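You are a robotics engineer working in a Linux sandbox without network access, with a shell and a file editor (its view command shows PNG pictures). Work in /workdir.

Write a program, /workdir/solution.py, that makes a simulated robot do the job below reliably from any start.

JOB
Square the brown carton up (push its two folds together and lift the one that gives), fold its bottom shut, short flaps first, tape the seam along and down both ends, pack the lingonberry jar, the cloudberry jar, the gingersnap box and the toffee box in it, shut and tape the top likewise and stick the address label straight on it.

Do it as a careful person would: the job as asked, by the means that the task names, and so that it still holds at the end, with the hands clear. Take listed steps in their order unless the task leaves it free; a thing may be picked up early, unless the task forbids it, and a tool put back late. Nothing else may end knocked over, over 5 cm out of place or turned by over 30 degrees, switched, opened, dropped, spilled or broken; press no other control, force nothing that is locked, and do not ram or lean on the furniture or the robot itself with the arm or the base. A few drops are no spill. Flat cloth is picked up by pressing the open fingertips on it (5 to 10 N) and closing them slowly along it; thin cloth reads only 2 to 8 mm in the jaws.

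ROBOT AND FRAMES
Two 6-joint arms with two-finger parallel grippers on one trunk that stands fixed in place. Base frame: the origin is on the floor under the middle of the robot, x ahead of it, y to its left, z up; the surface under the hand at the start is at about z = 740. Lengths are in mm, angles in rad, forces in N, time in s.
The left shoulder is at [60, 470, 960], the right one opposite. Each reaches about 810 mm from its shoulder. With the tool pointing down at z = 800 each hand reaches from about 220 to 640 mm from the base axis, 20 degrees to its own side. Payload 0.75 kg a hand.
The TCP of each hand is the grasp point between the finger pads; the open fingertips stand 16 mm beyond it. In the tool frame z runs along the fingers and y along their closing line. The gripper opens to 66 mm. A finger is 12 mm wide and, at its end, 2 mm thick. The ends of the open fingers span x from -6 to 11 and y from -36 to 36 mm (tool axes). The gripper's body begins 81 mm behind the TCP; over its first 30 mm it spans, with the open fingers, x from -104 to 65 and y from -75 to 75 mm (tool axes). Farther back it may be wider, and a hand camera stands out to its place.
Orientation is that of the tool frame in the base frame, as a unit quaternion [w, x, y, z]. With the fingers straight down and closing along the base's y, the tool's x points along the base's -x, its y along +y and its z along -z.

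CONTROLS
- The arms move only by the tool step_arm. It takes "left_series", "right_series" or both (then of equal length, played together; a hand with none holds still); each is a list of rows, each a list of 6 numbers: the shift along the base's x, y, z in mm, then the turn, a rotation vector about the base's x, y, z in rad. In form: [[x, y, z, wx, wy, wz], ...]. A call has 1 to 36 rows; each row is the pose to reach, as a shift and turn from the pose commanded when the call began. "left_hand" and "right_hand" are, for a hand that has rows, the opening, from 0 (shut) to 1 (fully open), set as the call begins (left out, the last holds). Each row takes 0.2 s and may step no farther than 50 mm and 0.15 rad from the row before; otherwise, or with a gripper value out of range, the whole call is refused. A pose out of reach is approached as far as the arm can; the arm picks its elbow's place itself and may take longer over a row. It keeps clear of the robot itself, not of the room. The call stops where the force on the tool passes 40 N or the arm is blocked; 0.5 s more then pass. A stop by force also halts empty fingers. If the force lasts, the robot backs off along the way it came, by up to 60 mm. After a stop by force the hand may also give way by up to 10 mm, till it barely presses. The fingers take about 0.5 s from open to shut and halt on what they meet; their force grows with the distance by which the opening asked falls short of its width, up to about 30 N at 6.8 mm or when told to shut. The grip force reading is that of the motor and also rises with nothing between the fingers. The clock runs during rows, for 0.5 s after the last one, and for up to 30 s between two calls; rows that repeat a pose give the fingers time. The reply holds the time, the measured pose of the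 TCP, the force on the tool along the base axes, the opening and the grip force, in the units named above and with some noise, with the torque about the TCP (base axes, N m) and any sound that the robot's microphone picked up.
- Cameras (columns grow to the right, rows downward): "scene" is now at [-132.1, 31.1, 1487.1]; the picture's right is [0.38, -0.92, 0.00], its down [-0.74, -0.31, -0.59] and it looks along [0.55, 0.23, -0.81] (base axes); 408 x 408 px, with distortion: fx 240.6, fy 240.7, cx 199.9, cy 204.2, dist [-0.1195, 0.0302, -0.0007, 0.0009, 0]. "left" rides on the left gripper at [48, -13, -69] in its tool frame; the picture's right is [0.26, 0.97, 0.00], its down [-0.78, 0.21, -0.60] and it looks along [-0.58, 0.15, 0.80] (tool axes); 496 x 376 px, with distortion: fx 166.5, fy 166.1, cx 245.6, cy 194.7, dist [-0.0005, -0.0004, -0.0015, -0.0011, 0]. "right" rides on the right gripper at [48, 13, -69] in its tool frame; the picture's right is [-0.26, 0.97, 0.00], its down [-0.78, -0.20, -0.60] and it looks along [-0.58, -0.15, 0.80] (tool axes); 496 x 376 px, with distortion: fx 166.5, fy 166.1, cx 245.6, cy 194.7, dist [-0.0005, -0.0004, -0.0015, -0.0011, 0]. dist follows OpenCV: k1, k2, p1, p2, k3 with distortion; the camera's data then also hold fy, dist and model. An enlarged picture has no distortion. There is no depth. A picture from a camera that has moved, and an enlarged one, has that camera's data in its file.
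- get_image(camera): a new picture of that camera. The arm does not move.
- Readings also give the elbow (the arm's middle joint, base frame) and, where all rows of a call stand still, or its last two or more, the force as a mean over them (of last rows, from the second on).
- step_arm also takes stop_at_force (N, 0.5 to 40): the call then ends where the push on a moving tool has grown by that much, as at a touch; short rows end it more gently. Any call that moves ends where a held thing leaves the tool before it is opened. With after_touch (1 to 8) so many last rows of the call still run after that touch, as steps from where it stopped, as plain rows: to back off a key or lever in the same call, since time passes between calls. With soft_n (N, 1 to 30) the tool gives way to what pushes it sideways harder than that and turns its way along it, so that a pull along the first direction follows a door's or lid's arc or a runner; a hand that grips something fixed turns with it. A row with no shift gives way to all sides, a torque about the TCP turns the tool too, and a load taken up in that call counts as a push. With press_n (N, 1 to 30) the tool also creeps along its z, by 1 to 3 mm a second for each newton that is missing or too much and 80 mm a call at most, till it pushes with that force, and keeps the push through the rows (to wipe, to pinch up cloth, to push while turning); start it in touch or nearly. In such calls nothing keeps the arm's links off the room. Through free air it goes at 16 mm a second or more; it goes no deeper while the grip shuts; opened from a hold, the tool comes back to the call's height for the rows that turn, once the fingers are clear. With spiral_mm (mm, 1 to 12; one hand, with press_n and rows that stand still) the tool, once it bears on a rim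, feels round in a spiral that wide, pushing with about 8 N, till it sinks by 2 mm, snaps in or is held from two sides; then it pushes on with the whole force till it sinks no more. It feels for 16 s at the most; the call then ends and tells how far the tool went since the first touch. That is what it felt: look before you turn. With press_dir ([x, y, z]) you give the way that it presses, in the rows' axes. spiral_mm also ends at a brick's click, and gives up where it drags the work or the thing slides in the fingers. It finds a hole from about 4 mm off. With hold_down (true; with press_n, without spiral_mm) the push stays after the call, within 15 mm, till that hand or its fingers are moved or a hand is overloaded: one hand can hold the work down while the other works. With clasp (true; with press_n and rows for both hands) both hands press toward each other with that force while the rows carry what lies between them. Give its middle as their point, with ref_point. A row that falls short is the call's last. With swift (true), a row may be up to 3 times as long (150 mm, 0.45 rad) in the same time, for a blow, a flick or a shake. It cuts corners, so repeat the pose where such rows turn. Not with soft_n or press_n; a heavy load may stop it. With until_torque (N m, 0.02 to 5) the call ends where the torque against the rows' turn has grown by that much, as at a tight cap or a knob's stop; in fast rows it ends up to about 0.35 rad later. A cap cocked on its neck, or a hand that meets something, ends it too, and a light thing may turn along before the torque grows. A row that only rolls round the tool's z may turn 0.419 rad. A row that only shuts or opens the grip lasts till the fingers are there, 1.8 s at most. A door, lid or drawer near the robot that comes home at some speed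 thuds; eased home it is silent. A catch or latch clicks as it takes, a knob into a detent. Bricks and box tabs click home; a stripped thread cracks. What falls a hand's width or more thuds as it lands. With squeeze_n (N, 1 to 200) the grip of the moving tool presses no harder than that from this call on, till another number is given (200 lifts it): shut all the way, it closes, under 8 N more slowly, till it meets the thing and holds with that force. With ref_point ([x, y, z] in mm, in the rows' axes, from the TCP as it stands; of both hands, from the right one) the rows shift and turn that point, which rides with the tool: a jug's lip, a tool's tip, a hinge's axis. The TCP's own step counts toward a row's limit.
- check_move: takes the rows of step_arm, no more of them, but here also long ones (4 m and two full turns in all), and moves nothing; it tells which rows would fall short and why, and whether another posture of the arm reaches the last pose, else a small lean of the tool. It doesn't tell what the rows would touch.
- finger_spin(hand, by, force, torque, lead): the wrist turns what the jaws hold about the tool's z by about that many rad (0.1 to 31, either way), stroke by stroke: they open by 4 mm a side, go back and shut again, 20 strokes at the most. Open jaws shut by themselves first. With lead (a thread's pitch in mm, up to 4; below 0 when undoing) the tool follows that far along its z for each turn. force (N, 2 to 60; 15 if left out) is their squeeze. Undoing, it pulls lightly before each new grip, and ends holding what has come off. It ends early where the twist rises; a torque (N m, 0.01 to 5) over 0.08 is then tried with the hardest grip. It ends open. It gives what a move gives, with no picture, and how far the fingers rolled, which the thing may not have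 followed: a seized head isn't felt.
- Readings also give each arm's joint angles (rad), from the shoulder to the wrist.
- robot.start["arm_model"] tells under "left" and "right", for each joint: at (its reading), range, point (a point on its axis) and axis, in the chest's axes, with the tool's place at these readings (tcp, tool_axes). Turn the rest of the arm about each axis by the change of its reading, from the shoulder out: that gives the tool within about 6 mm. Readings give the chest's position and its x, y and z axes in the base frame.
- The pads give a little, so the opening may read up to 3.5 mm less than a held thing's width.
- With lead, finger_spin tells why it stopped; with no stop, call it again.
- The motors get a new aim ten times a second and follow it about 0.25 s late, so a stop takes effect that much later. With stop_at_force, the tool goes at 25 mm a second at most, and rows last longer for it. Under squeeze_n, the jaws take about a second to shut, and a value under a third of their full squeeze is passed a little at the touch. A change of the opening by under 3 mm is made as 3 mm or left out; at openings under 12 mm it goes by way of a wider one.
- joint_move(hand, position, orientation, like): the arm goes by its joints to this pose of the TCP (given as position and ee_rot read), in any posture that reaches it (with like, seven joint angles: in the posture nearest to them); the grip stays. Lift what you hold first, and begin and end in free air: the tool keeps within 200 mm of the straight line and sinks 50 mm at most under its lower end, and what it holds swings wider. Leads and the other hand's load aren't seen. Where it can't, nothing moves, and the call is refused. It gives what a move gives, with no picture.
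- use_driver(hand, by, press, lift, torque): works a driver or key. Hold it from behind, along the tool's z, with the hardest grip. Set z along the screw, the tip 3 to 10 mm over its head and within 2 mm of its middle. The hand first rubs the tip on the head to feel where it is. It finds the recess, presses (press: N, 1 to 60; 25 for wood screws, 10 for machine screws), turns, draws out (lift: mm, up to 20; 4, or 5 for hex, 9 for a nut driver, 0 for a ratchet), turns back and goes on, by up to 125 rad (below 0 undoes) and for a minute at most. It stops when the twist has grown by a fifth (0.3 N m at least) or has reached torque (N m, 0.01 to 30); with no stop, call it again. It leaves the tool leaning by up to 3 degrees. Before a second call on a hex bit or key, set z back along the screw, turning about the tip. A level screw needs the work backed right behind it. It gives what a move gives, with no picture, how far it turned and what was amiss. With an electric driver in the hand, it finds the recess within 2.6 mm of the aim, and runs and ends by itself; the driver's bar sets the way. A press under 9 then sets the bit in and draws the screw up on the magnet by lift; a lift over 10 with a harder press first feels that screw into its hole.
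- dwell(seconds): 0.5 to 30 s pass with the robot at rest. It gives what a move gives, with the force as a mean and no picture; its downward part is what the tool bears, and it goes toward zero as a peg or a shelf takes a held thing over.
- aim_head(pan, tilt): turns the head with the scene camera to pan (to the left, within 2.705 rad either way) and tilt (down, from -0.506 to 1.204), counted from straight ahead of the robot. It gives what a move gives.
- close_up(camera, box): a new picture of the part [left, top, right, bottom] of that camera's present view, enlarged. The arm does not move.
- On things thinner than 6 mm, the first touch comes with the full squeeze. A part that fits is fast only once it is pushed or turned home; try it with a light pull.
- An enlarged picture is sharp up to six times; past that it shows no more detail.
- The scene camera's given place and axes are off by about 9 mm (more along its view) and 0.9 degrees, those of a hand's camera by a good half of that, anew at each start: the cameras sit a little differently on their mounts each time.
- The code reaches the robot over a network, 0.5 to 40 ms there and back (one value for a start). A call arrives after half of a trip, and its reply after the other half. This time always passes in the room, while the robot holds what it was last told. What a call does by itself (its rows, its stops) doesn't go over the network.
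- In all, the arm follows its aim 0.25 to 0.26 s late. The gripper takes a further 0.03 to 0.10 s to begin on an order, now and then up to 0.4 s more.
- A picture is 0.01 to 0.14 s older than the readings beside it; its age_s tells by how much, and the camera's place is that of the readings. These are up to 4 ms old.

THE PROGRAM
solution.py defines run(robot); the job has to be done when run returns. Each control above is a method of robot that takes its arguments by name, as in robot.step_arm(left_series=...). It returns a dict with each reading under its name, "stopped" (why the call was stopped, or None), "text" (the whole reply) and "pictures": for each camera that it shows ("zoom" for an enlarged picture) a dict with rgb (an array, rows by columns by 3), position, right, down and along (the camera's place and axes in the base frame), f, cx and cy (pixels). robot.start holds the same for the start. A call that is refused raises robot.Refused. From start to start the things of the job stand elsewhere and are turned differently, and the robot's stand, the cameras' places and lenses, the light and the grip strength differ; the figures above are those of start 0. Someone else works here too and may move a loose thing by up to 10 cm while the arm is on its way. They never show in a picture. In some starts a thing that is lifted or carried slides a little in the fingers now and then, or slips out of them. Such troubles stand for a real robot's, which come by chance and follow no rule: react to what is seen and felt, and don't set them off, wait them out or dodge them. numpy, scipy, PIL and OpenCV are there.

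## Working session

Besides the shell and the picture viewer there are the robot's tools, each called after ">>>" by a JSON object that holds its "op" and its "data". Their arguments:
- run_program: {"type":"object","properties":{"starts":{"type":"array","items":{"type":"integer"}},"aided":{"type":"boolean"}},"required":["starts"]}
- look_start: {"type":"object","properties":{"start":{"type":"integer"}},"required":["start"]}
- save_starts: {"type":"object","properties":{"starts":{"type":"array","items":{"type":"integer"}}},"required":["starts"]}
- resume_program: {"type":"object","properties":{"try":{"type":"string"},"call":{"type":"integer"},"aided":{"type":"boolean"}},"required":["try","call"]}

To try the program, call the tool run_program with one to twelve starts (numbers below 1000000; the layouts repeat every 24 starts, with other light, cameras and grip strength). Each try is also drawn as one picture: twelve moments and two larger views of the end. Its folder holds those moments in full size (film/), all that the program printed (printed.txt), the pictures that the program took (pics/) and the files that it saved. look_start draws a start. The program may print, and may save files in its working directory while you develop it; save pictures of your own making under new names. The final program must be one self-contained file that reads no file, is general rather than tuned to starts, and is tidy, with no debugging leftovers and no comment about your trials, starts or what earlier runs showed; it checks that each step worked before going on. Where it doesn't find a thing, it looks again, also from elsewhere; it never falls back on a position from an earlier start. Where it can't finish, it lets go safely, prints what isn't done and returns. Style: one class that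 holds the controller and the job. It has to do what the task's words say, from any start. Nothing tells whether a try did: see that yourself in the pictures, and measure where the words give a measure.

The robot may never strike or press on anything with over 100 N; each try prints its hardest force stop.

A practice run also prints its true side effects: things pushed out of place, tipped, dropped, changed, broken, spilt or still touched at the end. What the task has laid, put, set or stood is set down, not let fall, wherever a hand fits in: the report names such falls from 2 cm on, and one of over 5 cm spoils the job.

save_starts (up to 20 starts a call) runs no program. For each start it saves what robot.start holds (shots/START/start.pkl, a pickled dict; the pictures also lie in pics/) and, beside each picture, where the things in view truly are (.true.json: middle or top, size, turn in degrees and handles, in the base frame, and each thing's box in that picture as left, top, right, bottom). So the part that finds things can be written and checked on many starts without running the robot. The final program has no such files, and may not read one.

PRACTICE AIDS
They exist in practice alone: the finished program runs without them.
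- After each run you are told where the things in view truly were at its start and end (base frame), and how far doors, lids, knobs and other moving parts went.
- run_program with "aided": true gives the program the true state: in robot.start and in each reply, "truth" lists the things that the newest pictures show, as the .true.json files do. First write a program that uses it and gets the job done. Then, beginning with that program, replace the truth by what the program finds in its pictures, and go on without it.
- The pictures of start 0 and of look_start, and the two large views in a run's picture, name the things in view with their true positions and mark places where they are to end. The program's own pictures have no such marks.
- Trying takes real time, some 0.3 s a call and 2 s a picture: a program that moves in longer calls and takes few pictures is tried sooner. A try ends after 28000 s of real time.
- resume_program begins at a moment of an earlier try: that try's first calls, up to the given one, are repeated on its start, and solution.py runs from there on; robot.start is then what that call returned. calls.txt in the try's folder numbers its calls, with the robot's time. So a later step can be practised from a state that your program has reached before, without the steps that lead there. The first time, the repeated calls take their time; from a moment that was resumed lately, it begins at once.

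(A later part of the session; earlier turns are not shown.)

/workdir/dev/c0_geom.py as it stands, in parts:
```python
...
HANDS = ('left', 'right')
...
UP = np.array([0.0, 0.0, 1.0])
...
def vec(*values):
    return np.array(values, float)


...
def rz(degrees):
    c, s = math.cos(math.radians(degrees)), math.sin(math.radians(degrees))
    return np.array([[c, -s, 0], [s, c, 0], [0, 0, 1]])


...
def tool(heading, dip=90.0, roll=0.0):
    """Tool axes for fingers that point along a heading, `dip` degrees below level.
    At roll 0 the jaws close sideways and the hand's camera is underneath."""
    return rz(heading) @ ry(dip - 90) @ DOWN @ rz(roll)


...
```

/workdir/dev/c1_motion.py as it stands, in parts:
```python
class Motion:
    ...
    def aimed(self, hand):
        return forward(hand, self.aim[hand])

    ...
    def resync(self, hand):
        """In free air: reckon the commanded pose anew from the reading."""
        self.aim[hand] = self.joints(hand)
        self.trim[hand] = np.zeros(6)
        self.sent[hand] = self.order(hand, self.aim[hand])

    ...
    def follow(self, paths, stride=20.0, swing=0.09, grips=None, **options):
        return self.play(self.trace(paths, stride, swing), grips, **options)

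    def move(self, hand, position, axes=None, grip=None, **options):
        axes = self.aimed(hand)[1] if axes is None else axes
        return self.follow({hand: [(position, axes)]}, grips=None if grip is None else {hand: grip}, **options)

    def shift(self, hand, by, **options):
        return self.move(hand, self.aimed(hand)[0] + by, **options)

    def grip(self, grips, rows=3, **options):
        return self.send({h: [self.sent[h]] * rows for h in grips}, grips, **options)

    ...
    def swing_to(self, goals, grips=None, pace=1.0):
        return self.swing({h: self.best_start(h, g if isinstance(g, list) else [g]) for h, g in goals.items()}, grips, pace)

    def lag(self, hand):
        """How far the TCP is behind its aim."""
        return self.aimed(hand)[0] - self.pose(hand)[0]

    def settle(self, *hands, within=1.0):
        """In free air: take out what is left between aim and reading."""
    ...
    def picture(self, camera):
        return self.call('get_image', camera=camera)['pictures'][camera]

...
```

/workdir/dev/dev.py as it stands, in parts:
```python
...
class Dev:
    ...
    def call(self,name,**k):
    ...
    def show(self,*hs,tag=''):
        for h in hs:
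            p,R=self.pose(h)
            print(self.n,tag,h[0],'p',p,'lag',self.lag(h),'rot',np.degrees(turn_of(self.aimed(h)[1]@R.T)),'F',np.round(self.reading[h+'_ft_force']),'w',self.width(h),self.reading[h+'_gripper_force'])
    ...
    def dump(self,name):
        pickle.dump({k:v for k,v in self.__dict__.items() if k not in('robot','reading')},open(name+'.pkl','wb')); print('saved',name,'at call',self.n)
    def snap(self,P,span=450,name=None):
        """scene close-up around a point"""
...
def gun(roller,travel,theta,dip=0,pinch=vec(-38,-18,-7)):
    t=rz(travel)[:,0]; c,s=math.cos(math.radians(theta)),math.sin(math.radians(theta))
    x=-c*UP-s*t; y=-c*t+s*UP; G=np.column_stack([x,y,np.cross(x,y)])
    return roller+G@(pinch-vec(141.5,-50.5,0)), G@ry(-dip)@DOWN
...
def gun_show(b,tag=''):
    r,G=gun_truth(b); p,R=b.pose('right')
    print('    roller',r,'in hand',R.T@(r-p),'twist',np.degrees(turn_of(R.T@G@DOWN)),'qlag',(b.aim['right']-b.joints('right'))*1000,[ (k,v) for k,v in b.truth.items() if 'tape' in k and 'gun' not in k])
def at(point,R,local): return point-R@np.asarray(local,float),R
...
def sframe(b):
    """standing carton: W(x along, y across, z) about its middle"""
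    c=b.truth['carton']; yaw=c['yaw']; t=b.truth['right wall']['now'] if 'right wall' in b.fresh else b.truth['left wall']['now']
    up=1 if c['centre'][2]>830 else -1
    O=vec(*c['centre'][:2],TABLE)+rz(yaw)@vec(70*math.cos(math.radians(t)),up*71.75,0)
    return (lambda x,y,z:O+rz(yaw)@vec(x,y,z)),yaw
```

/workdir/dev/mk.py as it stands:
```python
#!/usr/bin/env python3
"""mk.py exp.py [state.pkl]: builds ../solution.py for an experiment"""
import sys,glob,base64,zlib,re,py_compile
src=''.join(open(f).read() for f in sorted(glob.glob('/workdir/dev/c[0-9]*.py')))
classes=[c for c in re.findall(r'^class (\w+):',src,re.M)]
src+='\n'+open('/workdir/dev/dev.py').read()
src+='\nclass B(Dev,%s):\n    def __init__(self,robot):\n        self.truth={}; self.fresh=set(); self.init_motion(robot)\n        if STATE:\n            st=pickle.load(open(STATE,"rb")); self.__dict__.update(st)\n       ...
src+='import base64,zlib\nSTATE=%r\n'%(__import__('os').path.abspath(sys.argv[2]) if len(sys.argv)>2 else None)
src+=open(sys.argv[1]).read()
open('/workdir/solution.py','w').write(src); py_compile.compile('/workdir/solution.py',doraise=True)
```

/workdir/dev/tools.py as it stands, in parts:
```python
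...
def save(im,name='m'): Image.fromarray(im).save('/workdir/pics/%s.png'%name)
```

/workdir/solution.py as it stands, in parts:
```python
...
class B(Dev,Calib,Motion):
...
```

```bash
cd /workdir/dev; for f in e7 e8 e11 e13 e19 e20 e22; do echo "#### $f"; cat $f.py; done
```

```text
#### e7
tcp=lambda tip,R:(tip-14*R[:,2],R)
def run(robot):
    b=B(robot); b.park(*HANDS); b.call('aim_head',pan=-0.5,tilt=0.85)
    b.picture('scene')
    # stiffness
    P=vec(400,20,TABLE); R=tool(-30,80); P=vec(450,380,TABLE)
    b.swing_to({'left':tcp(P+60*UP,R)},{'left':0}); b.move('left',*tcp(P+6*UP,R)); b.show('left')
    for k in range(7):
        b.shift('left',-2*UP,rest=2); b.show('left')
    b.move('left',*tcp(P+20*UP,R)); b.show('left')
    b.move('left',*tcp(P+3*UP,R)); b.show('left')
    for k in range(2):
        b.play({'left':[b.aim['left']]*5},press_n=5,press_dir=[0,0,-1]); b.show('left',tag='press')
    b.play({'left':[b.aim['left']]*3}); b.show('left',tag='after')
    b.shift('left',30*UP); b.show('left',tag='up'); b.resync('left'); b.shift('left',30*UP); b.show('left',tag='up2')
    b.park('left')
    g=b.truth['blue tape gun']; print(g); G=vec(*g['centre']); Rg=rz(g['yaw']); R=tool(g['yaw'])
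    H=G+Rg@vec(-38,-18,-3)
    b.swing_to({'right':(H+120*UP,R)},{'right':45}); b.move('right',H+40*UP); b.settle('right'); b.picture('right'); b.move('right',H); b.show('right')
    b.grip({'right':0},5); b.show('right'); b.snap(G,350,'grip'); print(b.truth['blue tape gun'])
    b.dump('grip')
    b.shift('right',100*UP,stride=10,rest=3); b.show('right'); b.snap(G+100*UP,350,'lift'); print(b.truth['blue tape gun']); print(b.reading['right_wrist_torque'])
    b.picture('right')
    b.call('dwell',seconds=3); print(b.truth['blue tape gun'])
    b.swing_to({'right':(vec(450,-330,1000),tool(60,0,180))},pace=.6); b.show('right');b.snap(vec(450,-330,950),400,'vert'); print(b.truth['blue tape gun']); b.picture('right')
    b.dump('vert')
#### e8
def run(robot):
    b=B(robot)
    tr=155; t=rz(tr)[:,0]; P=vec(520,-320,753+12+9.5)
    def rep(tag,Q):
        b.show('right',tag=tag); b.snap(Q,300,tag); gun_show(b); b.picture('left')
    b.move('right',*gun(vec(480,-400,840),150,0))
    RL=tool(-90,50)
    b.swing_to({'left':tcp(vec(442,-60,800),RL)},{'left':66}); b.move('left',*tcp(vec(442,-60,747),RL)); b.show('left')
    b.move('right',*gun(P+50*UP,tr,20)); rep('hover',P+60*UP)
    b.move('right',*gun(P-5*UP,tr,20),stride=8); rep('touch',P+30*UP)
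    b.dump('touch')
    for k in range(3):
        b.shift('right',t*35,stride=6); rep('pull%d'%k,P+t*60+40*UP)
    b.dump('pulled')
    b.shift('right',vec(0,0,30),stride=6); rep('lift',P+t*60+40*UP)
    Q=P+t*105+30*UP
    b.follow({'right':[gun(Q,tr,th) for th in (10,0,-15,-30)]},stride=10); rep('back30',Q)
    b.follow({'right':[gun(Q+t*10,tr,-50)]},stride=10); rep('back50',Q)
    b.follow({'right':[gun(Q+t*30+20*UP,tr,-50)]},stride=10); rep('up',Q)
#### e11
def run(robot):
    b=B(robot); b.picture('scene'); W,yaw=cframe(b)
    cs=lambda t:(math.cos(math.radians(t)),math.sin(math.radians(t)))
    L=lambda x,z,dl:at(W(x-17*cs(dl)[1],0,z),tool(yaw,dl),(11,0,16))
    Rr=lambda x,z:at(W(x,0,z),tool(yaw+180,55),(-6,0,16))
    C=lambda t,i:Rr(100+140*cs(t)[0]-i,4+140*cs(t)[1])
    def ang(tag):
        b.picture('scene'); print(b.n,tag,'t',b.truth['left wall']['now'],b.truth['carton']['tilt'],'lag',b.lag('left'),b.lag('right'))
    b.swing_to({'left':L(-112,100,62),'right':Rr(252,100)},{'left':66,'right':66})
    b.follow({'left':[L(-110,12,62)],'right':[Rr(250,20)]})
    b.follow({'left':[L(-110,0,62),L(-97,0,62)],'right':[Rr(248,9),Rr(243,9)]},stride=6); b.show(*HANDS)
    b.follow({'right':[C(2,5),C(10,6)]},stride=3)
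    for i in (18,22,26,30,34):
        ok=b.follow({'right':[C(10,i)]},stride=3,rest=2); ang(i)
        if b.truth['left wall']['now']>5 or not ok: break
    T=np.linspace(15,80,16)
    b.follow({'right':[C(t,np.interp(t,[10,35,60],[i,7,2])) for t in T],'left':[L(-97-np.interp(t,[45,88],[0,5]),1,np.interp(t,[30,80],[62,35])) for t in T]},stride=12); ang('80')
    b.dump('t80')
    def back(t): 
        b.follow({'right':[C(u,2) for u in np.arange(t,20,-8)]+[C(20,-10)]},stride=15); ang('rel')
    def up(t):
        u0=b.truth['left wall']['now']
        b.follow({'right':[C(u0,-15)]+[C(u,3) for u in np.linspace(u0,t,10)]},stride=12); ang('up')
    def rel(): b.follow({'right':[(b.aimed('right')[0]+rz(yaw)@vec(150,0,0),b.aimed('right')[1])]},stride=15); ang('rel')
    rel(); up(80); rel(); up(80); b.call('dwell',seconds=20); ang('held'); rel()
    up(92); b.snap(W(0,0,50),520,'t92'); rel()
    up(105); b.snap(W(0,0,50),520,'t105'); rel(); b.snap(W(0,0,50),520,'rel')
    b.dump('rel')
#### e13
def run(robot):
    b=B(robot); O=vec(395,-168,TABLE); yaw=-88; W=lambda x,y,z:O+rz(yaw)@vec(x,y,z)
    cs=lambda t:vec(math.cos(math.radians(t)),0,math.sin(math.radians(t)))
    def P(t,al,s2,dl,dr,i=3):
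        Bp=vec(100,0,4); u=cs(t-al); n=cs(t-al+90)
        l=Bp+200*cs(180-al)+11*u+(3.5-i)*n; r=Bp+s2*u-(3.5-i-3.5)*n
        return at(W(*l),tool(yaw,dl),(-6,0,16)),at(W(*r),tool(yaw+180,dr),(-6,0,16))
    def go(L,**k):
        return b.follow({'left':[x[0] for x in L],'right':[x[1] for x in L]},**k)
    def ang(tag):
        b.picture('scene'); print(b.n,tag,'t',b.truth['left wall']['now'],b.truth['carton']['tilt'],'lag',b.lag('left'),b.lag('right'))
    def Q(t): return P(t,np.interp(t,[110,150],[0,32]),np.interp(t,[115,135],[140,130]),np.interp(t,[112,150],[35,15]),55)
    for t in (90,100,110,120,130,140,148):
        ok=go([Q(t-5),Q(t)],stride=6); ang(t)
        if t in(120,148): b.snap(W(0,0,90),560,'t%d'%t)
        if not ok: break
    for u in np.arange(t-15,80,-15):
        go([Q(u)],stride=8); ang(u)
    b.follow({'left':[(b.aimed('left')[0]+vec(0,25,30),b.aimed('left')[1])],'right':[(b.aimed('right')[0]+vec(0,-40,20),b.aimed('right')[1])]}); ang('rel')
    b.snap(W(0,0,50),520,'rel'); b.call('dwell',seconds=30); ang('later'); b.dump('sq')
#### e19
def run(robot):
    b=B(robot); b.picture('scene'); W,yaw=cframe(b); Y=rz(yaw); t=b.truth['left wall']['now']
    R0=Y@ry(90-t)@tool(90,48); G=vec(101.7+56/math.tan(math.radians(t)),-100,60); piv=vec(0,121,0)
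    def P(r,lift=12): return W(*(piv+rx(-r)@(G-piv)+vec(-60*r/90,-245*r/90,lift))),rz(r/18)@Y@rx(-r)@Y.T@R0
    p0=P(0,0)[0]; seq=[P(0,0)]+[P(r) for r in np.linspace(7.5,90,12)]+[P(90,0)]
    b.follow({h:[(b.aimed(h)[0]+vec(0,s*40,130),b.aimed(h)[1])] for h,s in zip(HANDS,(1,-1))})
    b.park('left')
    pre=[(p0-70*R0[:,2]+vec(0,0,90),R0),(p0-60*R0[:,2],R0),(p0-45*R0[:,2],R0)]
    b.swing_to({'right':pre+seq},{'right':30}); b.follow({'right':pre}); b.settle('right'); b.follow({'right':[P(0,0)]},stride=8)
    b.grip({'right':0}); b.follow({'right':seq[:-1]},stride=15); b.picture('scene'); b.cs(); b.follow({'right':seq[-1:]},stride=4); b.picture('scene'); b.cs()
    b.grip({'right':30}); p,R=b.aimed('right'); b.follow({'right':[(p+vec(0,0,25),R),(p+vec(0,0,65),ry(-25)@R)]}); b.park('right'); b.snap(W(0,0,120),560,'z'); b.cs()
    b.dump('st')
    if type(robot).__name__=='Mock': b.truth['carton'].update(centre=[262,-110,861],yaw=-83)
    W,yaw=sframe(b); print(W(0,0,0),yaw)
    def F(th,r,dip=65):
        c,s=math.cos(math.radians(th)),math.sin(math.radians(th)); x,z=r*s-3.5*c,r*c+3.5*s
        loc=(-6,0,16) if th<180-dip-25 else (11,0,16)
        n=vec(-c,0,s); R=tool(0,dip); loc=min(((-6,0,16),(11,0,16)),key=lambda l:n@R@vec(*l))
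        return {h:at(W(sg*(100-x),0,168+z),tool(yaw+(0 if sg<0 else 180),dip),loc) for h,sg in (('left',-1),('right',1))}
    def Q(L): return {h:[x[h] for x in L] for h in HANDS}
    def up(d,z): return {h:(p+vec(0,0,z),R) for h,(p,R) in d.items()}
    b.swing_to(Q([up(F(-25,50,55),60)]),{'left':50,'right':50}); b.follow(Q([F(-25,50,55)]))
    def ang(tag): b.picture('scene'); b.cs(tag); print('    ',b.lag('left'),b.lag('right'))
    b.follow(Q([F(a,50,55) for a in (-10,0,15,30,45)]),stride=8); ang(45)
    b.follow(Q([F(a,50,55) for a in (30,15,0,-10)]),stride=12); ang('rel')
    b.follow(Q([F(a,50,55) for a in (0,15,30,45,60)]+[F(75,45,60),F(90,40,65)]),stride=8); ang(90); b.snap(W(0,0,170),450,'f90')
    b.follow(Q([F(75,45,60)]+[F(a,50,55) for a in (60,45,30,15)]),stride=12); ang('rel')
    b.follow(Q([F(a,50,55) for a in (30,45,60)]+[F(75,45,60),F(90,35,65),F(105,28,68),F(120,22,70)]),stride=8); ang(120)
    b.follow(Q([F(140,20,70)]),stride=4); ang(140); b.snap(W(0,0,170),450,'f135')
    b.follow(Q([F(90,25,70),F(45,50,60),up(F(30,50,55),50)]),stride=12); ang('rel'); b.snap(W(0,0,170),450,'rel')
    b.dump('sf')
#### e20
def run(robot):
    b=B(robot); b.picture('scene'); W,yaw=sframe(b)
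    def F(th,r,dip=50):
        c,s=math.cos(math.radians(th)),math.sin(math.radians(th)); y,z=r*s-3.5*c,r*c+3.5*s
        R=tool(25,dip); n=vec(0,-c,s); loc=min([(x,w,16) for x in(-6,11) for w in(-3,3)],key=lambda l:n@R@vec(*l))
        return {h:at(W(sg*8,sg*(70-y),171.5+z),tool(yaw+25+(0 if sg<0 else 180),dip),loc) for h,sg in (('left',-1),('right',1))}
    def Q(L): return {h:[x[h] for x in L] for h in HANDS}
    def up(d,z): return {h:(p+vec(0,0,z),R) for h,(p,R) in d.items()}
    b.follow({h:[(b.aimed(h)[0]+vec(0,s*30,30),b.aimed(h)[1])] for h,s in zip(HANDS,(1,-1))})
    b.swing_to(Q([up(F(-25,55),60)]),{'left':0,'right':0}); b.follow(Q([F(-25,55)]))
    def ang(tag): b.picture('scene'); b.cs(tag); print('    ',b.lag('left'),b.lag('right'))
    b.follow(Q([F(-5,55)]),stride=8)
    for a in (5,15,30,45,60,75,90):
        ok=b.follow(Q([F(a-5,np.interp(a,[45,90],[55,40])),F(a,np.interp(a,[45,90],[55,40]))]),stride=6); ang(a)
        if a in(30,90): b.snap(W(0,0,170),450,'l%d'%a)
        if not ok or max(np.linalg.norm(b.lag(h)) for h in HANDS)>22: break
    b.snap(W(0,0,170),450,'end'); b.dump('lf')
#### e22
def run(robot):
    b=B(robot); b.picture('scene'); W,yaw=sframe(b)
    def F(th,r,dip=58):
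        c,s=math.cos(math.radians(th)),math.sin(math.radians(th)); x,z=r*s-3.5*c,r*c+3.5*s; o={}
        for h,sg in (('left',-1),('right',1)):
            R=tool(0,dip,90*sg); up=np.sign(R[2,1]); n=vec(-c,0,s); loc=min(((2.5,33*up,16),(2.5,35*up,16)),key=lambda l:n@R@vec(*l))
            o[h]=at(W(sg*(100-x),0,168+z),rz(yaw+(0 if sg<0 else 180))@R,loc)
        return o
    def Q(L): return {h:[x[h] for x in L] for h in HANDS}
    def up(d,z): return {h:(p+vec(0,0,z),R) for h,(p,R) in d.items()}
    def ang(tag):
        b.picture('scene'); T=b.truth; print(b.n,tag,[T[k+' bottom flap']['now'] for k in('left','right','front','back')],T['right wall']['now'],T['carton']['centre'],T['carton']['yaw'],b.lag('left'),b.lag('right'))
    def rel(): b.follow(Q([F(110,45,62),F(80,45,60),F(40,50)]),stride=12); ang('rel')
    seq=[F(a,52) for a in (-10,0,15,30,45,60,75,90)]+[F(105,50,60),F(120,50,63),F(135,50,66)]
    print(seq[0]['left'][1][:,0],seq[0]['right'][1][:,0])
    b.swing_to(Q([up(F(-25,52),60)]+seq),{'left':66,'right':66}); b.follow(Q([F(-25,52)]))
    b.follow(Q(seq[:8]),stride=10); ang(90); b.follow(Q(seq[8:]),stride=8); ang(135); b.snap(W(0,0,170),450,'d135')
    for a in (145,155,165):
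        ok=b.follow(Q([F(a,50,70)]),stride=4); ang(a)
        if not ok or abs(b.lag('right')[1])>12: break
    b.snap(W(0,0,170),450,'deep'); b.call('dwell',seconds=6); rel()
    b.follow(Q([up(F(20,50),50)])); b.snap(W(0,0,170),450,'end'); b.dump('sf')
```

View /workdir/start0/pics/000_scene.png

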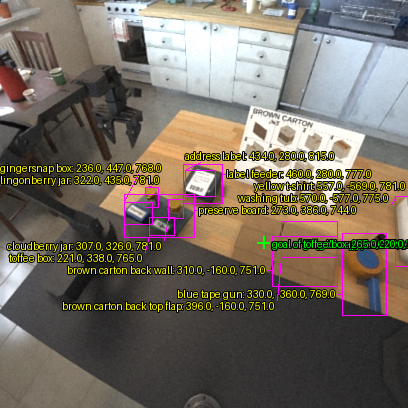

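```bash
cd /workdir; python3 -c "
import json
d=json.load(open('shots/8/pics/000_scene.true.json'))
print({k:v for k,v in d.items() if k!='things'})
for t in d['things']: print(t)
"; cd dev; python3 lay.py; ls ../runs/035_start8 ../runs/035_start8/pics | head -60
```

```text
{'time_s': 0.0}
{'name': 'brown carton', 'centre': [442.0, -133.0, 742.0], 'size': [200.0, 101.0, 4.0], 'yaw': -89.0, 'tilt': 0, 'foot_top_z': [740.0, 743.0]}
{'name': 'lingonberry jar', 'centre': [321.0, 153.0, 781.0], 'size': [52.0, 52.0, 66.0], 'yaw': 87.0, 'tilt': 0, 'foot_top_z': [748.0, 814.0], 'box': [166, 207, 180, 226]}
{'name': 'brown carton inside', 'top': [398.0, -134.0, 813.0], 'size': [188.0, 128.0], 'yaw': -89.0}
{'name': 'cloudberry jar', 'centre': [327.0, 263.0, 781.0], 'size': [52.0, 52.0, 66.0], 'yaw': 87.0, 'tilt': 0, 'foot_top_z': [748.0, 814.0], 'box': [138, 203, 153, 222]}
{'name': 'gingersnap box', 'centre': [408.0, 148.0, 768.0], 'size': [85.0, 50.0, 40.0], 'yaw': 87.0, 'tilt': 0, 'foot_top_z': [748.0, 788.0], 'box': [166, 191, 190, 210]}
{'name': 'toffee box', 'centre': [414.0, 258.0, 765.0], 'size': [70.0, 45.0, 35.0], 'yaw': 87.0, 'tilt': 0, 'foot_top_z': [748.0, 783.0], 'box': [141, 190, 162, 205]}
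{'name': 'address label', 'centre': [518.0, 76.0, 815.0], 'size': [76.0, 114.0, 0.0], 'yaw': -84.0, 'tilt': 0, 'foot_top_z': [814.0, 816.0], 'box': [189, 164, 208, 185]}
{'name': 'preserve board', 'centre': [366.0, 206.0, 744.0], 'size': [220.0, 170.0, 8.0], 'yaw': 87.0, 'tilt': 0, 'foot_top_z': [740.0, 748.0], 'box': [130, 191, 193, 234]}
{'name': 'label feeder', 'centre': [544.0, 79.0, 777.0], 'size': [120.0, 118.0, 75.0], 'yaw': -84.0, 'tilt': 0, 'foot_top_z': [740.0, 815.0], 'box': [184, 160, 213, 190]}
{'name': 'brown carton left bottom flap', 'centre': [360.0, -105.0, 748.0], 'handles': [[333.0, -127.0, 749.0]], 'moves': 'turns', 'axis': [0.02, -1.0, 0.03], 'pivot': [395.0, -104.0, 748.0], 'now': 0.0, 'shut_open': [90.0, 0.0], 'box': [223, 210, 258, 227]}
{'name': 'brown carton front bottom flap', 'centre': [356.0, -135.0, 742.0], 'handles': [[328.0, -103.0, 742.0]], 'moves': 'turns', 'axis': [-0.02, 1.0, 0.0], 'pivot': [392.0, -134.0, 742.0], 'now': 0.0, 'shut_open': [90.0, 0.0], 'box': [223, 213, 273, 230]}
{'name': 'brown carton back bottom flap', 'centre': [359.0, -275.0, 751.0], 'handles': [[332.0, -308.0, 751.0]], 'moves': 'turns', 'axis': [0.02, -1.0, 0.0], 'pivot': [394.0, -274.0, 751.0], 'now': 0.0, 'shut_open': [90.0, 0.0], 'box': [258, 212, 309, 232]}
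{'name': 'brown carton left wall', 'centre': [442.0, -103.0, 748.0], 'moves': 'turns', 'axis': [-1.0, -0.02, 0.0], 'pivot': [443.0, -173.0, 749.0], 'now': 2.0, 'shut_open': [90.0, 0.0], 'box': [222, 192, 257, 212]}
{'name': 'brown carton back wall', 'centre': [445.0, -273.0, 751.0], 'moves': 'turns', 'axis': [-1.0, -0.02, 0.0], 'pivot': [447.0, -373.0, 749.0], 'now': 178.0, 'shut_open': [90.0, 0.0], 'box': [256, 193, 307, 216]}
{'name': 'brown carton left top flap', 'centre': [524.0, -102.0, 748.0], 'handles': [[552.0, -101.0, 748.0]], 'moves': 'turns', 'axis': [-0.02, 1.0, -0.03], 'pivot': [489.0, -102.0, 748.0], 'now': 0.0, 'shut_open': [90.0, 0.0], 'box': [224, 180, 255, 193]}
{'name': 'brown carton front top flap', 'centre': [529.0, -132.0, 742.0], 'handles': [[556.0, -131.0, 742.0]], 'moves': 'turns', 'axis': [0.02, -1.0, 0.0], 'pivot': [493.0, -132.0, 742.0], 'now': 0.0, 'shut_open': [90.0, 0.0]}
0  cart(310,-20,-90) gun(330,-360,5) boar(273,386,-98) feed(460,280,-90)
1  cart(383,-115,-77) feed(532,216,-88) boar(336,253,110)
2  cart(416,-94,-120) boar(339,227,-94) feed(533,149,-106)
3  cart(407,-109,-109) boar(345,166,-89) feed(544,108,-86)
4  cart(468,2,-96) feed(532,255,-78) boar(343,313,-86)
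5  cart(440,-160,-99) boar(390,273,-86) feed(560,130,-90)
6  cart(388,-152,-80) boar(340,136,-87)
7  cart(352,-208,-103) boar(314,81,-94)
8  cart(442,-133,-89) boar(366,206,87) feed(544,79,-84)
9  cart(360,-170,-90) boar(333,135,88)
10  cart(390,-224,-64) boar(306,93,-93) feed(484,93,-87)
11  cart(335,-137,-113) feed(452,139,-93) boar(271,134,-89)
12  cart(307,-50,-79) boar(280,388,83)
13  cart(348,-205,-83) boar(342,57,94) feed(530,107,-87)
14  cart(413,-78,-80) boar(364,239,-87) feed(553,262,-111)
15  cart(337,-141,-82) boar(353,151,-84)
16  cart(347,-225,-119) boar(286,55,-89) feed(499,21,-78)
17  cart(320,-175,-73) boar(286,139,-87) feed(470,100,-115)
18  cart(403,-3,-100) boar(330,292,-89)
19  cart(380,26,-79) boar(278,304,-88)
20  cart(438,-160,-75) boar(389,137,-93) feed(563,180,-87)
21  boar(435,114,-97) feed(618,40,-81)
22  cart(380,-128,-105) boar(309,171,-76) feed(543,111,-119)
23  cart(467,-70,-73) boar(337,289,-89) feed(522,193,-103)
../runs/035_start8:
calls.txt
film
film.png
pics
printed.txt
s072_d135.png
s079_deep.png
s084_end.png
sf.pkl
solution.py

../runs/035_start8/pics:
083_zoom.json
083_zoom.png
084_scene.json
084_scene.png
089_scene.json
089_scene.png
091_scene.json
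091_scene.png
092_zoom.json
092_zoom.png
094_scene.json
094_scene.png
096_scene.json
096_scene.png
098_scene.json
098_scene.png
099_zoom.json
099_zoom.png
103_scene.json
103_scene.png
105_zoom.json
105_zoom.png
```

View /workdir/runs/035_start8/s084_end.png

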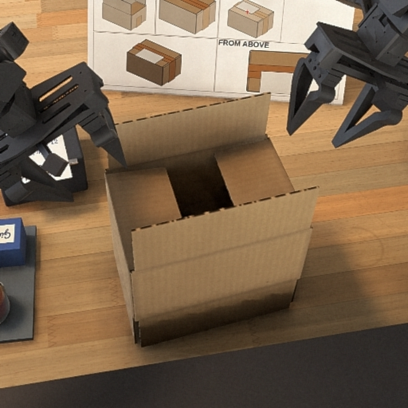

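```bash
cd /workdir; cat runs/035_start8/printed.txt; ls runs/013_start8 runs/014_start8 runs/015_start8; ls pics
```

```text
[-1.  -0.1 -0. ] [-1.  -0.1 -0. ]
69 90 [87.3, 87.5, 0.1, 0.0] 87.8 [258.0, -123.0, 861.0] -84.0 [-1.1 -0.9 -1.9] [-2.2  1.2 -1.5]
71 135 [126.6, 129.1, 0.1, 0.0] 87.8 [256.0, -123.0, 861.0] -84.0 [-1.   3.4 -3.6] [-1.  -1.6 -1. ]
74 145 [138.0, 138.4, 0.1, 0.0] 87.9 [256.0, -123.0, 861.0] -84.0 [-0.7  3.  -2.5] [-0.  -2.1 -1.2]
76 155 [149.2, 147.0, 0.1, 0.0] 87.7 [255.0, -124.0, 861.0] -84.0 [ 0.5  2.2 -0.9] [ 0.5 -2.9 -1.3]
78 165 [160.0, 155.7, 0.1, 0.0] 87.6 [255.0, -125.0, 861.0] -83.0 [ 0.8  2.5 -0.8] [ 0.2 -3.1 -0.8]
82 rel [95.9, 94.7, 0.1, 0.0] 88.1 [254.0, -125.0, 861.0] -83.0 [ 1.6 -0.1  4.4] [ 0.2 -0.2  4. ]
saved sf at call 84
runs/013_start8:
calls.txt
film
film.png
grip.pkl
pics
printed.txt
s029_grip.png
s031_lift.png
s035_vert.png
solution.py
vert.pkl

runs/014_start8:
calls.txt
film
film.png
pics
printed.txt
pulled.pkl
s039_hover.png
s041_touch.png
s044_pull0.png
s046_pull1.png
s048_pull2.png
s050_back30.png
s052_back50.png
s054_back55.png
s056_up.png
solution.py
touch.pkl

runs/015_start8:
calls.txt
film
film.png
pics
printed.txt
pulled.pkl
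s041_hover.png
s044_touch.png
s047_pull0.png
s050_pull1.png
s053_pull2.png
s056_lift.png
s059_back30.png
s062_back50.png
s065_up.png
solution.py
touch.pkl
m.png
mos.png
```

```bash
cd /workdir/dev; python3 - <<'E'
from PIL import Image
fs=['../runs/013_start8/s029_grip.png','../runs/013_start8/s035_vert.png','../runs/015_start8/s041_hover.png','../runs/015_start8/s044_touch.png','../runs/015_start8/s053_pull2.png','../runs/015_start8/s062_back50.png']
W=Image.new('RGB',(1500,1000))
for i,f in enumerate(fs): W.paste(Image.open(f).convert('RGB').resize((500,500),Image.LANCZOS),(500*(i%3),500*(i//3)))
W.save('../pics/m.png')
E
ls ../runs/001_start0/pics ../runs/002*/pics 2>/dev/null| head -40; ls ../runs
```

```text
../runs/002_start1/pics:
000_left.json
000_left.png
000_right.json
000_right.png
000_scene.json
000_scene.png
002_start1
004_start0
005_start14
006_start14
007_start20
007_start8
008_start8
008_start9
009_start8
010_start8
011_start8
012_start8
013_start8
014_start8
015_start8
016_start8
017_start8
018_start8
019_start8
020_start8
021_start8
022_start8
023_start8
024_start8
025_start8
026_start8
027_start8
028_start8
029_start8
030_start8
031_start8
032_start8
033_start8
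034_start8
035_start8
```

View /workdir/pics/m.png

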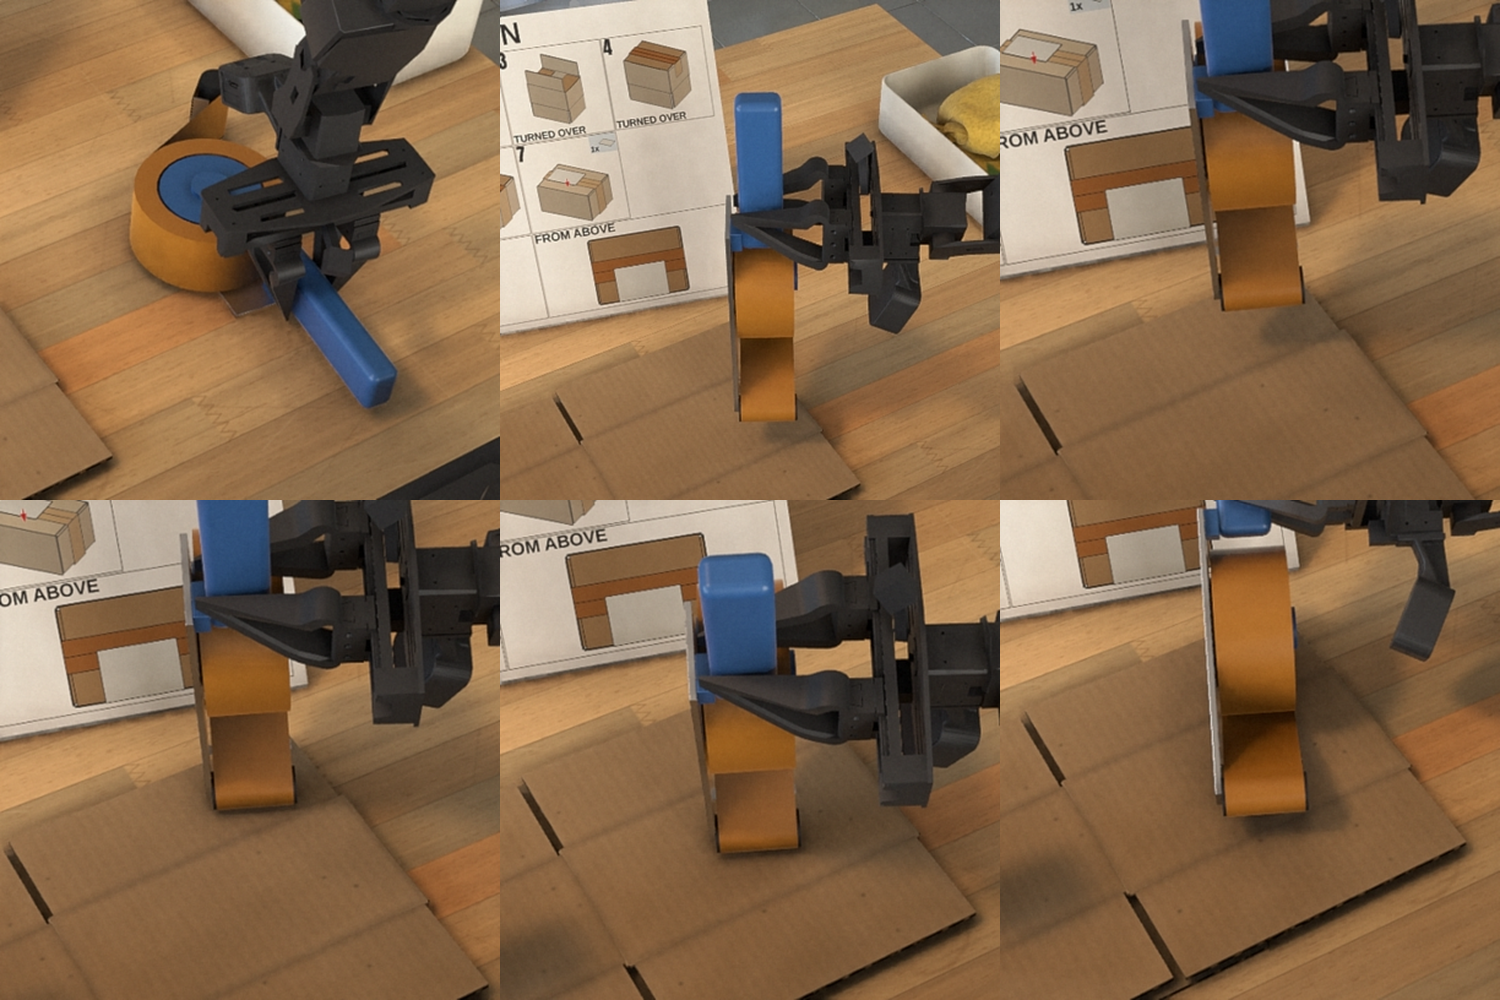

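```bash
cd /workdir; cat runs/013_start8/printed.txt | cut -c1-260; cat runs/015_start8/printed.txt | cut -c1-260
```

```text
5  l p [446.4 380.7 758.4] lag [1.5 0.6 1.4] rot [-0.2 -0.5 -0.2] F [2. 1. 4.] w 0.0 24.8
6  l p [446.8 380.5 756.7] lag [1.1 0.8 1.1] rot [-0.2 -0.4  0. ] F [ 1.  0. 11.] w 0.0 26.0
7  l p [447.  380.4 756.7] lag [ 0.9  0.8 -0.9] rot [-0.2 -0.3  0. ] F [-2.  1. 15.] w 0.0 25.9
8  l p [447.4 380.4 756.8] lag [ 0.5  0.8 -3. ] rot [-0.2 -0.2  0.1] F [-3.  2. 18.] w 0.0 25.8
9  l p [447.  380.7 756.4] lag [ 0.9  0.5 -4.7] rot [-0.  -0.2 -0.1] F [-9.  4. 24.] w 0.0 26.2
10  l p [447.4 380.5 756.5] lag [ 0.5  0.7 -6.7] rot [ 0.  -0.1 -0.1] F [-9.  4. 30.] w 0.0 25.0
11  l p [447.4 381.3 756.3] lag [ 0.5 -0.1 -8.6] rot [ 0.  -0.1 -0.1] F [-14.   4.  35.] w 0.0 25.3
STOP 12 stopped in row 3 (left hand): the force on the tool passed its limit at 40 N (the readings are from after the stop); the commanded pose is now the measured one
12  l p [447.4 381.1 757.1] lag [0. 0. 0.] rot [0. 0. 0.] F [0. 1. 0.] w 0.0 0.0
13  l p [450.5 380.2 778.5] lag [-2.6  1.  -4.8] rot [0.5 0.9 0. ] F [-3. -1. -6.] w 0.0 0.1
14  l p [451.9 380.3 763.5] lag [-4.1  0.9 -6.7] rot [0.4 1.1 0.1] F [-5.  1.  5.] w 0.0 0.1
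15 press l p [450.7 380.9 757.1] lag [-2.8  0.4 -0.3] rot [0.4 0.7 0.2] F [-14.   4.  18.] w 0.0 0.1
16 press l p [451.  380.7 757.4] lag [-3.1  0.5 -0.6] rot [0.4 0.7 0.1] F [-8.  3.  7.] w 0.0 0.2
17 after l p [451.  380.7 757.4] lag [-3.1  0.5 -0.6] rot [0.4 0.7 0.1] F [-8.  2.  6.] w 0.0 0.0
18 up l p [452.  381.3 786.9] lag [-4.1 -0.1 -0.1] rot [0.3 0.8 0. ] F [-2.  1. -8.] w 0.0 0.1
19 up2 l p [452.9 381.  817.4] lag [-0.9  0.3 -0.4] rot [0.  0.1 0.1] F [-2.  0. -7.] w 0.0 0.1
{'name': 'blue tape gun', 'centre': [427.0, -540.0, 769.0], 'size': [307.0, 125.0, 58.0], 'yaw': -9.0, 'tilt': 0, 'foot_top_z': [740.0, 798.0], 'handles': [[332.0, -543.0, 769.0]]}
26  r p [ 386.2 -552.   763.2] lag [0.4 0.2 2.8] rot [-0.1 -0.7  0. ] F [ 3. -0.  5.] w 45.0 0.1
27  r p [ 385.3 -552.1  762.2] lag [1.4 0.3 3.8] rot [-0.1 -0.8 -0.1] F [ 6. -0.  7.] w 22.0 33.0
{'name': 'blue tape gun', 'centre': [426.0, -543.0, 769.0], 'size': [307.0, 125.0, 58.0], 'yaw': -7.0, 'tilt': 0, 'foot_top_z': [740.0, 798.0], 'handles': [[331.0, -550.0, 769.0]]}
saved grip at call 29
30  r p [ 384.6 -553.5  855.6] lag [ 2.1  1.7 10.4] rot [-0.1 -1.8  0.2] F [  1.  -1. -13.] w 21.6 33.3
{'name': 'blue tape gun', 'centre': [426.0, -547.0, 834.0], 'size': [307.0, 125.0, 58.0], 'yaw': -10.0, 'tilt': 29, 'foot_top_z': [734.0, 935.0], 'handles': [[342.0, -550.0, 880.0]]}
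[-0.17, -0.02, 0.07]
{'name': 'blue tape gun', 'centre': [427.0, -548.0, 835.0], 'size': [307.0, 125.0, 58.0], 'yaw': -10.0, 'tilt': 29, 'foot_top_z': [734.0, 936.0], 'handles': [[343.0, -550.0, 881.0]]}
34  r p [ 452.3 -330.1  990.4] lag [-2.3  0.1  9.6] rot [ 0.1 -1.  -0.2] F [ 4. -0.  0.] w 21.6 33.1
{'name': 'blue tape gun', 'centre': [456.0, -347.0, 939.0], 'size': [307.0, 125.0, 58.0], 'yaw': -167.0, 'tilt': 90, 'foot_top_z': [784.0, 1093.0], 'handles': [[442.0, -338.0, 1032.0]]}
saved vert at call 36
39  l p [443.6 -54.2 767.7] lag [ -1.6   3.2 -10. ] rot [ 0.8  0.4 -0.1] F [-11.  14.  10.] w 65.9 0.2
40 hover r p [ 497.  -299.7  994.5] lag [-2.  -0.9  9.8] rot [-0.3 -1.6 -0.6] F [ 3. -1.  0.] w 21.6 33.4
    roller [ 513.5 -321.6  801.8] in hand [-190.5  -38.1  -11.8] twist [0.  0.4 0.2] qlag [ -0.4 -30.6  12.    7.9  -6.9 -12.3] []
43 touch r p [ 498.6 -299.8  955.6] lag [-3.6 -0.9 -6.3] rot [-0.9  1.1 -0.4] F [-7.  0. 15.] w 21.6 32.8
    roller [ 521.6 -320.1  763.8] in hand [-189.7  -39.8  -13.1] twist [-0.  -0.2  0.3] qlag [ -1.4  -3.6  19.6  -3.5 -16.3  -4. ] []
saved touch at call 45
46 pull0 r p [ 469.3 -286.2  953.4] lag [-6.   0.4 -4.1] rot [-0.1  2.2 -0.3] F [10. -2. -1.] w 21.6 32.9
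    roller [ 500.1 -311.5  764. ] in hand [-189.9  -35.1  -13.5] twist [ 0.  -0.3 -0.7] qlag [  2.6 -10.7  27.    1.8 -13.2  19.7] []
49 pull1 r p [ 437.6 -272.6  953.8] lag [-6.1  1.5 -4.6] rot [-0.1  2.7  0.1] F [11.  0.  0.] w 21.6 32.9
    roller [ 470.6 -298.5  764.1] in hand [-190.8  -34.4  -13.4] twist [ 0.  -0.5 -1. ] qlag [  6.1  -8.2  21.9  -0.8 -14.9  29.8] []
52 pull2 r p [ 407.3 -257.9  953.4] lag [-7.5  1.6 -4.1] rot [-0.1  2.9 -0. ] F [12. -1.  0.] w 21.6 33.2
    roller [ 440.6 -283.5  764.1] in hand [-190.3  -34.7  -13.6] twist [ 0.  -0.7 -0.8] qlag [ 10.1 -13.9  27.5   5.7 -18.8  31.8] []
saved pulled at call 54
55 lift r p [ 402.4 -255.6  967.2] lag [-2.6 -0.7 12.1] rot [ 0.1 -2.  -0.3] F [  2.  -1. -14.] w 21.6 33.4
    roller [ 417.  -282.   774.9] in hand [-190.5  -37.1  -14.8] twist [ 0.  -1.  -0.2] qlag [  1.1 -40.5  11.7   7.1  -2.   -8.6] []
58 back30 r p [ 534.1 -317.1  934.3] lag [ 0.5 -2.   9.4] rot [ 0.3 -0.4 -0.2] F [-12.   2.   2.] w 21.6 33.1
    roller [ 410.3 -277.4  784.8] in hand [-194.3  -36.1  -14.5] twist [ 0.  -0.3 -0.2] qlag [ -4.2 -20.5   2.1   1.1   1.8  13. ] []
61 back50 r p [ 562.8 -330.   885.7] lag [-0.5 -2.   9.3] rot [ 0.5  0.2 -0.1] F [-12.   3.   3.] w 21.6 33.5
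    roller [ 400.7 -270.6  784.9] in hand [-196.5  -34.5  -13.7] twist [-0.   0.3 -0. ] qlag [ -4.7 -22.6   8.9  -1.3   3.3  19.3] []
64 up r p [ 545.7 -322.2  901.1] lag [-1.6 -1.3 13.8] rot [ 0.2 -0.6 -0.4] F [ 12.  -2. -15.] w 21.6 33.2
    roller [ 381.2 -264.4  803.4] in hand [-196.3  -35.1  -15. ] twist [ 0.  -0.3 -0.2] qlag [ -2.4 -38.6  19.4   4.9  -1.6   9.3] []
```

```bash
cd /workdir/dev; cp ../runs/035_start8/sf.pkl sf35.pkl; cat > e23.py <<'E'
def run(robot):
    b=B(robot); b.picture('scene'); W,yaw=sframe(b); print(W(0,0,0),yaw)
    def F(th,r,dip=50):
        c,s=math.cos(math.radians(th)),math.sin(math.radians(th)); y,z=r*s-3.5*c,r*c+3.5*s
        R=tool(25,dip); n=vec(0,-c,s); loc=min([(x,w,16) for x in(-6,11) for w in(-3,3)],key=lambda l:n@R@vec(*l))
        return {h:at(W(sg*8,sg*(70-y),171.5+z),tool(yaw+25+(0 if sg<0 else 180),dip),loc) for h,sg in (('left',-1),('right',1))}
    def Q(L): return {h:[x[h] for x in L] for h in HANDS}
    def up(d,z): return {h:(p+vec(0,0,z),R) for h,(p,R) in d.items()}
    def ang(tag):
        b.picture('scene'); T=b.truth; print(b.n,tag,[T[k+' bottom flap']['now'] for k in('left','right','front','back')],T['right wall']['now'],T['carton']['centre'],T['carton']['yaw'],T['carton']['tilt'],b.lag('left'),b.lag('right'))
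    b.follow({h:[(b.aimed(h)[0]+vec(0,s*30,30),b.aimed(h)[1])] for h,s in zip(HANDS,(1,-1))})
    b.swing_to(Q([up(F(-25,55),60)]),{'left':0,'right':0}); b.follow(Q([F(-25,55)]))
    b.follow(Q([F(a,55) for a in(-5,10,25,45)]),stride=8); ang(45)
    b.follow(Q([F(60,50),F(75,45),F(90,42)]),stride=8); ang(90); b.follow(Q([F(95,42)]),stride=3); ang(95); b.snap(W(0,0,170),450,'l90')
    b.call('dwell',seconds=5)
    b.follow(Q([F(70,45),F(45,50),up(F(30,55),50)]),stride=12); ang('rel')
    b.follow({h:[(b.aimed(h)[0]+vec(0,s*100,30),b.aimed(h)[1])] for h,s in zip(HANDS,(1,-1))})
    W,yaw=sframe(b)
    # left straddles
    Lp=lambda x,z,dip=45:at(W(x,0,175+z),tool(yaw,dip),(11,0,16))
    b.follow({'left':[Lp(-20,70)]},grips={'left':66})
    g=b.truth['blue tape gun']; print(g); G=vec(*g['centre']); Rg=rz(g['yaw']); R=tool(g['yaw'])
    H=G+Rg@vec(-38,-18,-3)
    b.swing_to({'right':(H+150*UP,R)},{'right':45}); b.move('right',H+40*UP); b.settle('right'); b.move('right',H); b.show('right')
    b.grip({'right':0},5); b.show('right')
    b.shift('right',vec(0,0,30),stride=10,rest=2); b.show('right')
    b.shift('right',vec(0,0,220),stride=15,rest=2); b.show('right'); b.resync('right')
    tr=yaw+180
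    b.swing_to({'right':[gun(W(220,0,200),tr,0),gun(W(120,0,120),tr,0),gun(W(-100,0,190),tr,0)]},pace=.6); b.show('right'); b.snap(W(160,0,250),600,'gun'); gun_show(b)
    b.follow({'left':[Lp(-20,20),Lp(-20,0)]},stride=6); ang('hold'); b.follow({'left':[Lp(-20,-3)]},stride=6); ang('hold'); b.show('left'); b.snap(W(0,0,170),450,'hold')
    b.dump('hold')
E
python3 mk.py e23.py sf35.pkl && python3 mock.py 8
```

```text
mock ok, 56 s
```

>>> {"op": "resume_program", "data": {"try": "035_start8", "call": 84, "aided": true}}

```text
start 8: the program ran to its end; ended at 189 s after 30 calls; force stops 0; side effects: parcel back bottom is still touched; parcel front bottom is still touched; parcel gun is still touched; picture: runs/036_start8/film.png
truly, at the start (base frame, mm): brown carton middle [442.0, -133.0, 742.0], turned -89.0 degrees; lingonberry jar middle [321.0, 153.0, 781.0], turned 87.0 degrees; brown carton inside top [398.0, -134.0, 813.0], turned -89.0 degrees; cloudberry jar middle [327.0, 263.0, 781.0], turned 87.0 degrees; gingersnap box middle [408.0, 148.0, 768.0], turned 87.0 degrees; toffee box middle [414.0, 258.0, 765.0], turned 87.0 degrees; address label middle [518.0, 76.0, 815.0], turned -84.0 degrees; preserve board middle [366.0, 206.0, 744.0], turned 87.0 degrees; label feeder middle [544.0, 79.0, 777.0], turned -84.0 degrees; brown carton left bottom flap middle [360.0, -105.0, 748.0], turned to 0.0 degrees (shut 90.0, open 0.0); brown carton front bottom flap middle [356.0, -135.0, 742.0], turned to 0.0 degrees (shut 90.0, open 0.0); brown carton back bottom flap middle [359.0, -275.0, 751.0], turned to 0.0 degrees (shut 90.0, open 0.0); brown carton left wall middle [442.0, -103.0, 748.0], turned to 2.0 degrees (shut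 90.0, open 0.0); brown carton back wall middle [445.0, -273.0, 751.0], turned to 178.0 degrees (shut 90.0, open 0.0); brown carton left top flap middle [524.0, -102.0, 748.0], turned to 0.0 degrees (shut 90.0, open 0.0); brown carton front top flap middle [529.0, -132.0, 742.0], turned to 0.0 degrees (shut 90.0, open 0.0)
truly, at the end (base frame, mm): brown carton middle [247.0, -133.0, 861.0], turned -82.0 degrees; lingonberry jar middle [321.0, 153.0, 781.0], turned 87.0 degrees; brown carton inside top [318.0, -123.0, 906.0], turned -82.0 degrees; cloudberry jar middle [327.0, 263.0, 781.0], turned 87.0 degrees; gingersnap box middle [408.0, 148.0, 768.0], turned 87.0 degrees; toffee box middle [414.0, 258.0, 765.0], turned 87.0 degrees; address label middle [518.0, 76.0, 815.0], turned -84.0 degrees; brown carton front bottom flap middle [281.0, -128.0, 921.0], turned to 74.9 degrees (shut 90.0, open 0.0); brown carton back bottom flap middle [354.0, -116.0, 920.0], turned to 76.9 degrees (shut 90.0, open 0.0); brown carton left bottom flap middle [309.0, -56.0, 905.0], turned to 95.7 degrees (shut 90.0, open 0.0); blue tape gun middle [386.0, -384.0, 1071.0], turned 7.0 degrees; brown carton right bottom flap middle [326.0, -188.0, 905.0], turned to 94.6 degrees (shut 90.0, open 0.0); brown carton back wall middle [389.0, -111.0, 861.0], turned to 89.1 degrees (shut 90.0, open 0.0); brown carton left wall middle [304.0, -21.0, 861.0], turned to 90.9 degrees (shut 90.0, open 0.0); brown carton right wall middle [331.0, -223.0, 861.0], turned to 90.9 degrees (shut 90.0, open 0.0); brown carton front top flap middle [247.0, -133.0, 775.0], turned to 0.3 degrees (shut 90.0, open 0.0)
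truly, parts that move: brown carton left bottom flap turns from 90 (shut) to 0 (open) degrees: 0 at the start, 0 to 160.1 on the way, 95.7 at the end; brown carton front bottom flap turns from 90 (shut) to 0 (open) degrees: 0 at the start, 0 to 87.6 on the way, 74.9 at the end; brown carton back bottom flap turns from 90 (shut) to 0 (open) degrees: 0 at the start, 0 to 88.3 on the way, 76.9 at the end; brown carton left wall turns from 90 (shut) to 0 (open) degrees: 2 at the start, 2 to 92.6 on the way, 90.9 at the end; brown carton back wall turns from 90 (shut) to 0 (open) degrees: 178 at the start, 87.4 to 178 on the way, 89.1 at the end; brown carton left top flap turns from 90 (shut) to 0 (open) degrees: 0 at the start, 0 to 0 on the way, 0 at the end; brown carton front top flap turns from 90 (shut) to 0 (open) degrees: 0 at the start, -1 to 1.7 on the way, 0.3 at the end; brown carton right bottom flap turns from 90 (shut) to 0 (open) degrees: 0.2 at the start, 0.2 to 158.8 on the way, 94.6 at the end
[ 325.5 -118.6  740. ] -83.0
90 45 [95.8, 94.6, 29.2, 29.3] 92.6 [245.0, -137.0, 861.0] -82.0 90 [21.6  6.9  1.5] [-11.1   6.2  -0.1]
92 90 [95.8, 94.6, 78.7, 77.8] 91.5 [248.0, -134.0, 861.0] -82.0 90 [ 6.5  5.2 -8.3] [-4.6 -0.1 -7.1]
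94 95 [95.8, 94.6, 83.6, 85.3] 91.1 [248.0, -133.0, 861.0] -82.0 90 [ 5.7  4.2 -7.9] [-4.2 -0.3 -5.8]
98 rel [95.7, 94.6, 49.6, 50.0] 90.9 [247.0, -133.0, 861.0] -82.0 90 [-1.  -0.1  5.1] [-0.1 -0.1  5. ]
{'name': 'blue tape gun', 'centre': [425.0, -547.0, 769.0], 'size': [307.0, 125.0, 58.0], 'yaw': -11.0, 'tilt': 0, 'foot_top_z': [740.0, 798.0], 'handles': [[330.0, -546.0, 769.0]]}
103  r p [ 384.  -558.6  765.7] lag [0.3 1.2 0.3] rot [ 0.2 -0.2  0.4] F [ 3. -2.  4.] w 45.0 0.1
104  r p [ 383.8 -558.5  765.1] lag [0.5 1.1 0.9] rot [ 0.2 -0.3  0.4] F [4. 0. 7.] w 22.0 33.4
105  r p [ 381.7 -557.6  790.3] lag [2.6 0.2 5.7] rot [ 0.1 -0.9  0.4] F [ -0.  -1. -13.] w 21.6 33.7
106  r p [ 383.3 -558.8 1007.7] lag [1.  1.4 8.3] rot [ 0.  -1.2  0.5] F [  0.  -0. -13.] w 21.6 33.3
108  r p [ 362.7 -367.3 1120.2] lag [-2.7 -3.7 -0.7] rot [ 0.5 -2.4 -0.1] F [ 8. 10. -1.] w 21.6 33.4
    roller [ 461.9 -322.3  956.3] in hand [-159.2  -30.8  111.5] twist [ 0.  38.3  0.1] qlag [  -7.9   -5.3   35.2 -112.9   35.8  111.3] []
111 hold [95.7, 94.6, 71.6, 74.2] 90.9 [247.0, -133.0, 861.0] -82.0 90 [ -1.8   1.6 -10.8] [-2.2 -3.3 -0.1]
113 hold [95.7, 94.6, 74.9, 76.9] 90.9 [247.0, -133.0, 861.0] -82.0 90 [ -1.9   1.6 -11.3] [-2.  -3.1  0.8]
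113  l p [ 316.6 -100.2  942.4] lag [ -1.9   1.6 -11.3] rot [ 1.1  0.3 -0.4] F [ 2. -2. 12.] w 65.9 0.1
saved hold at call 114
```

```bash
cd /workdir/dev; python3 mont.py L 3 500 's[01]*.png'
```

```text
(1500, 500) 3
```

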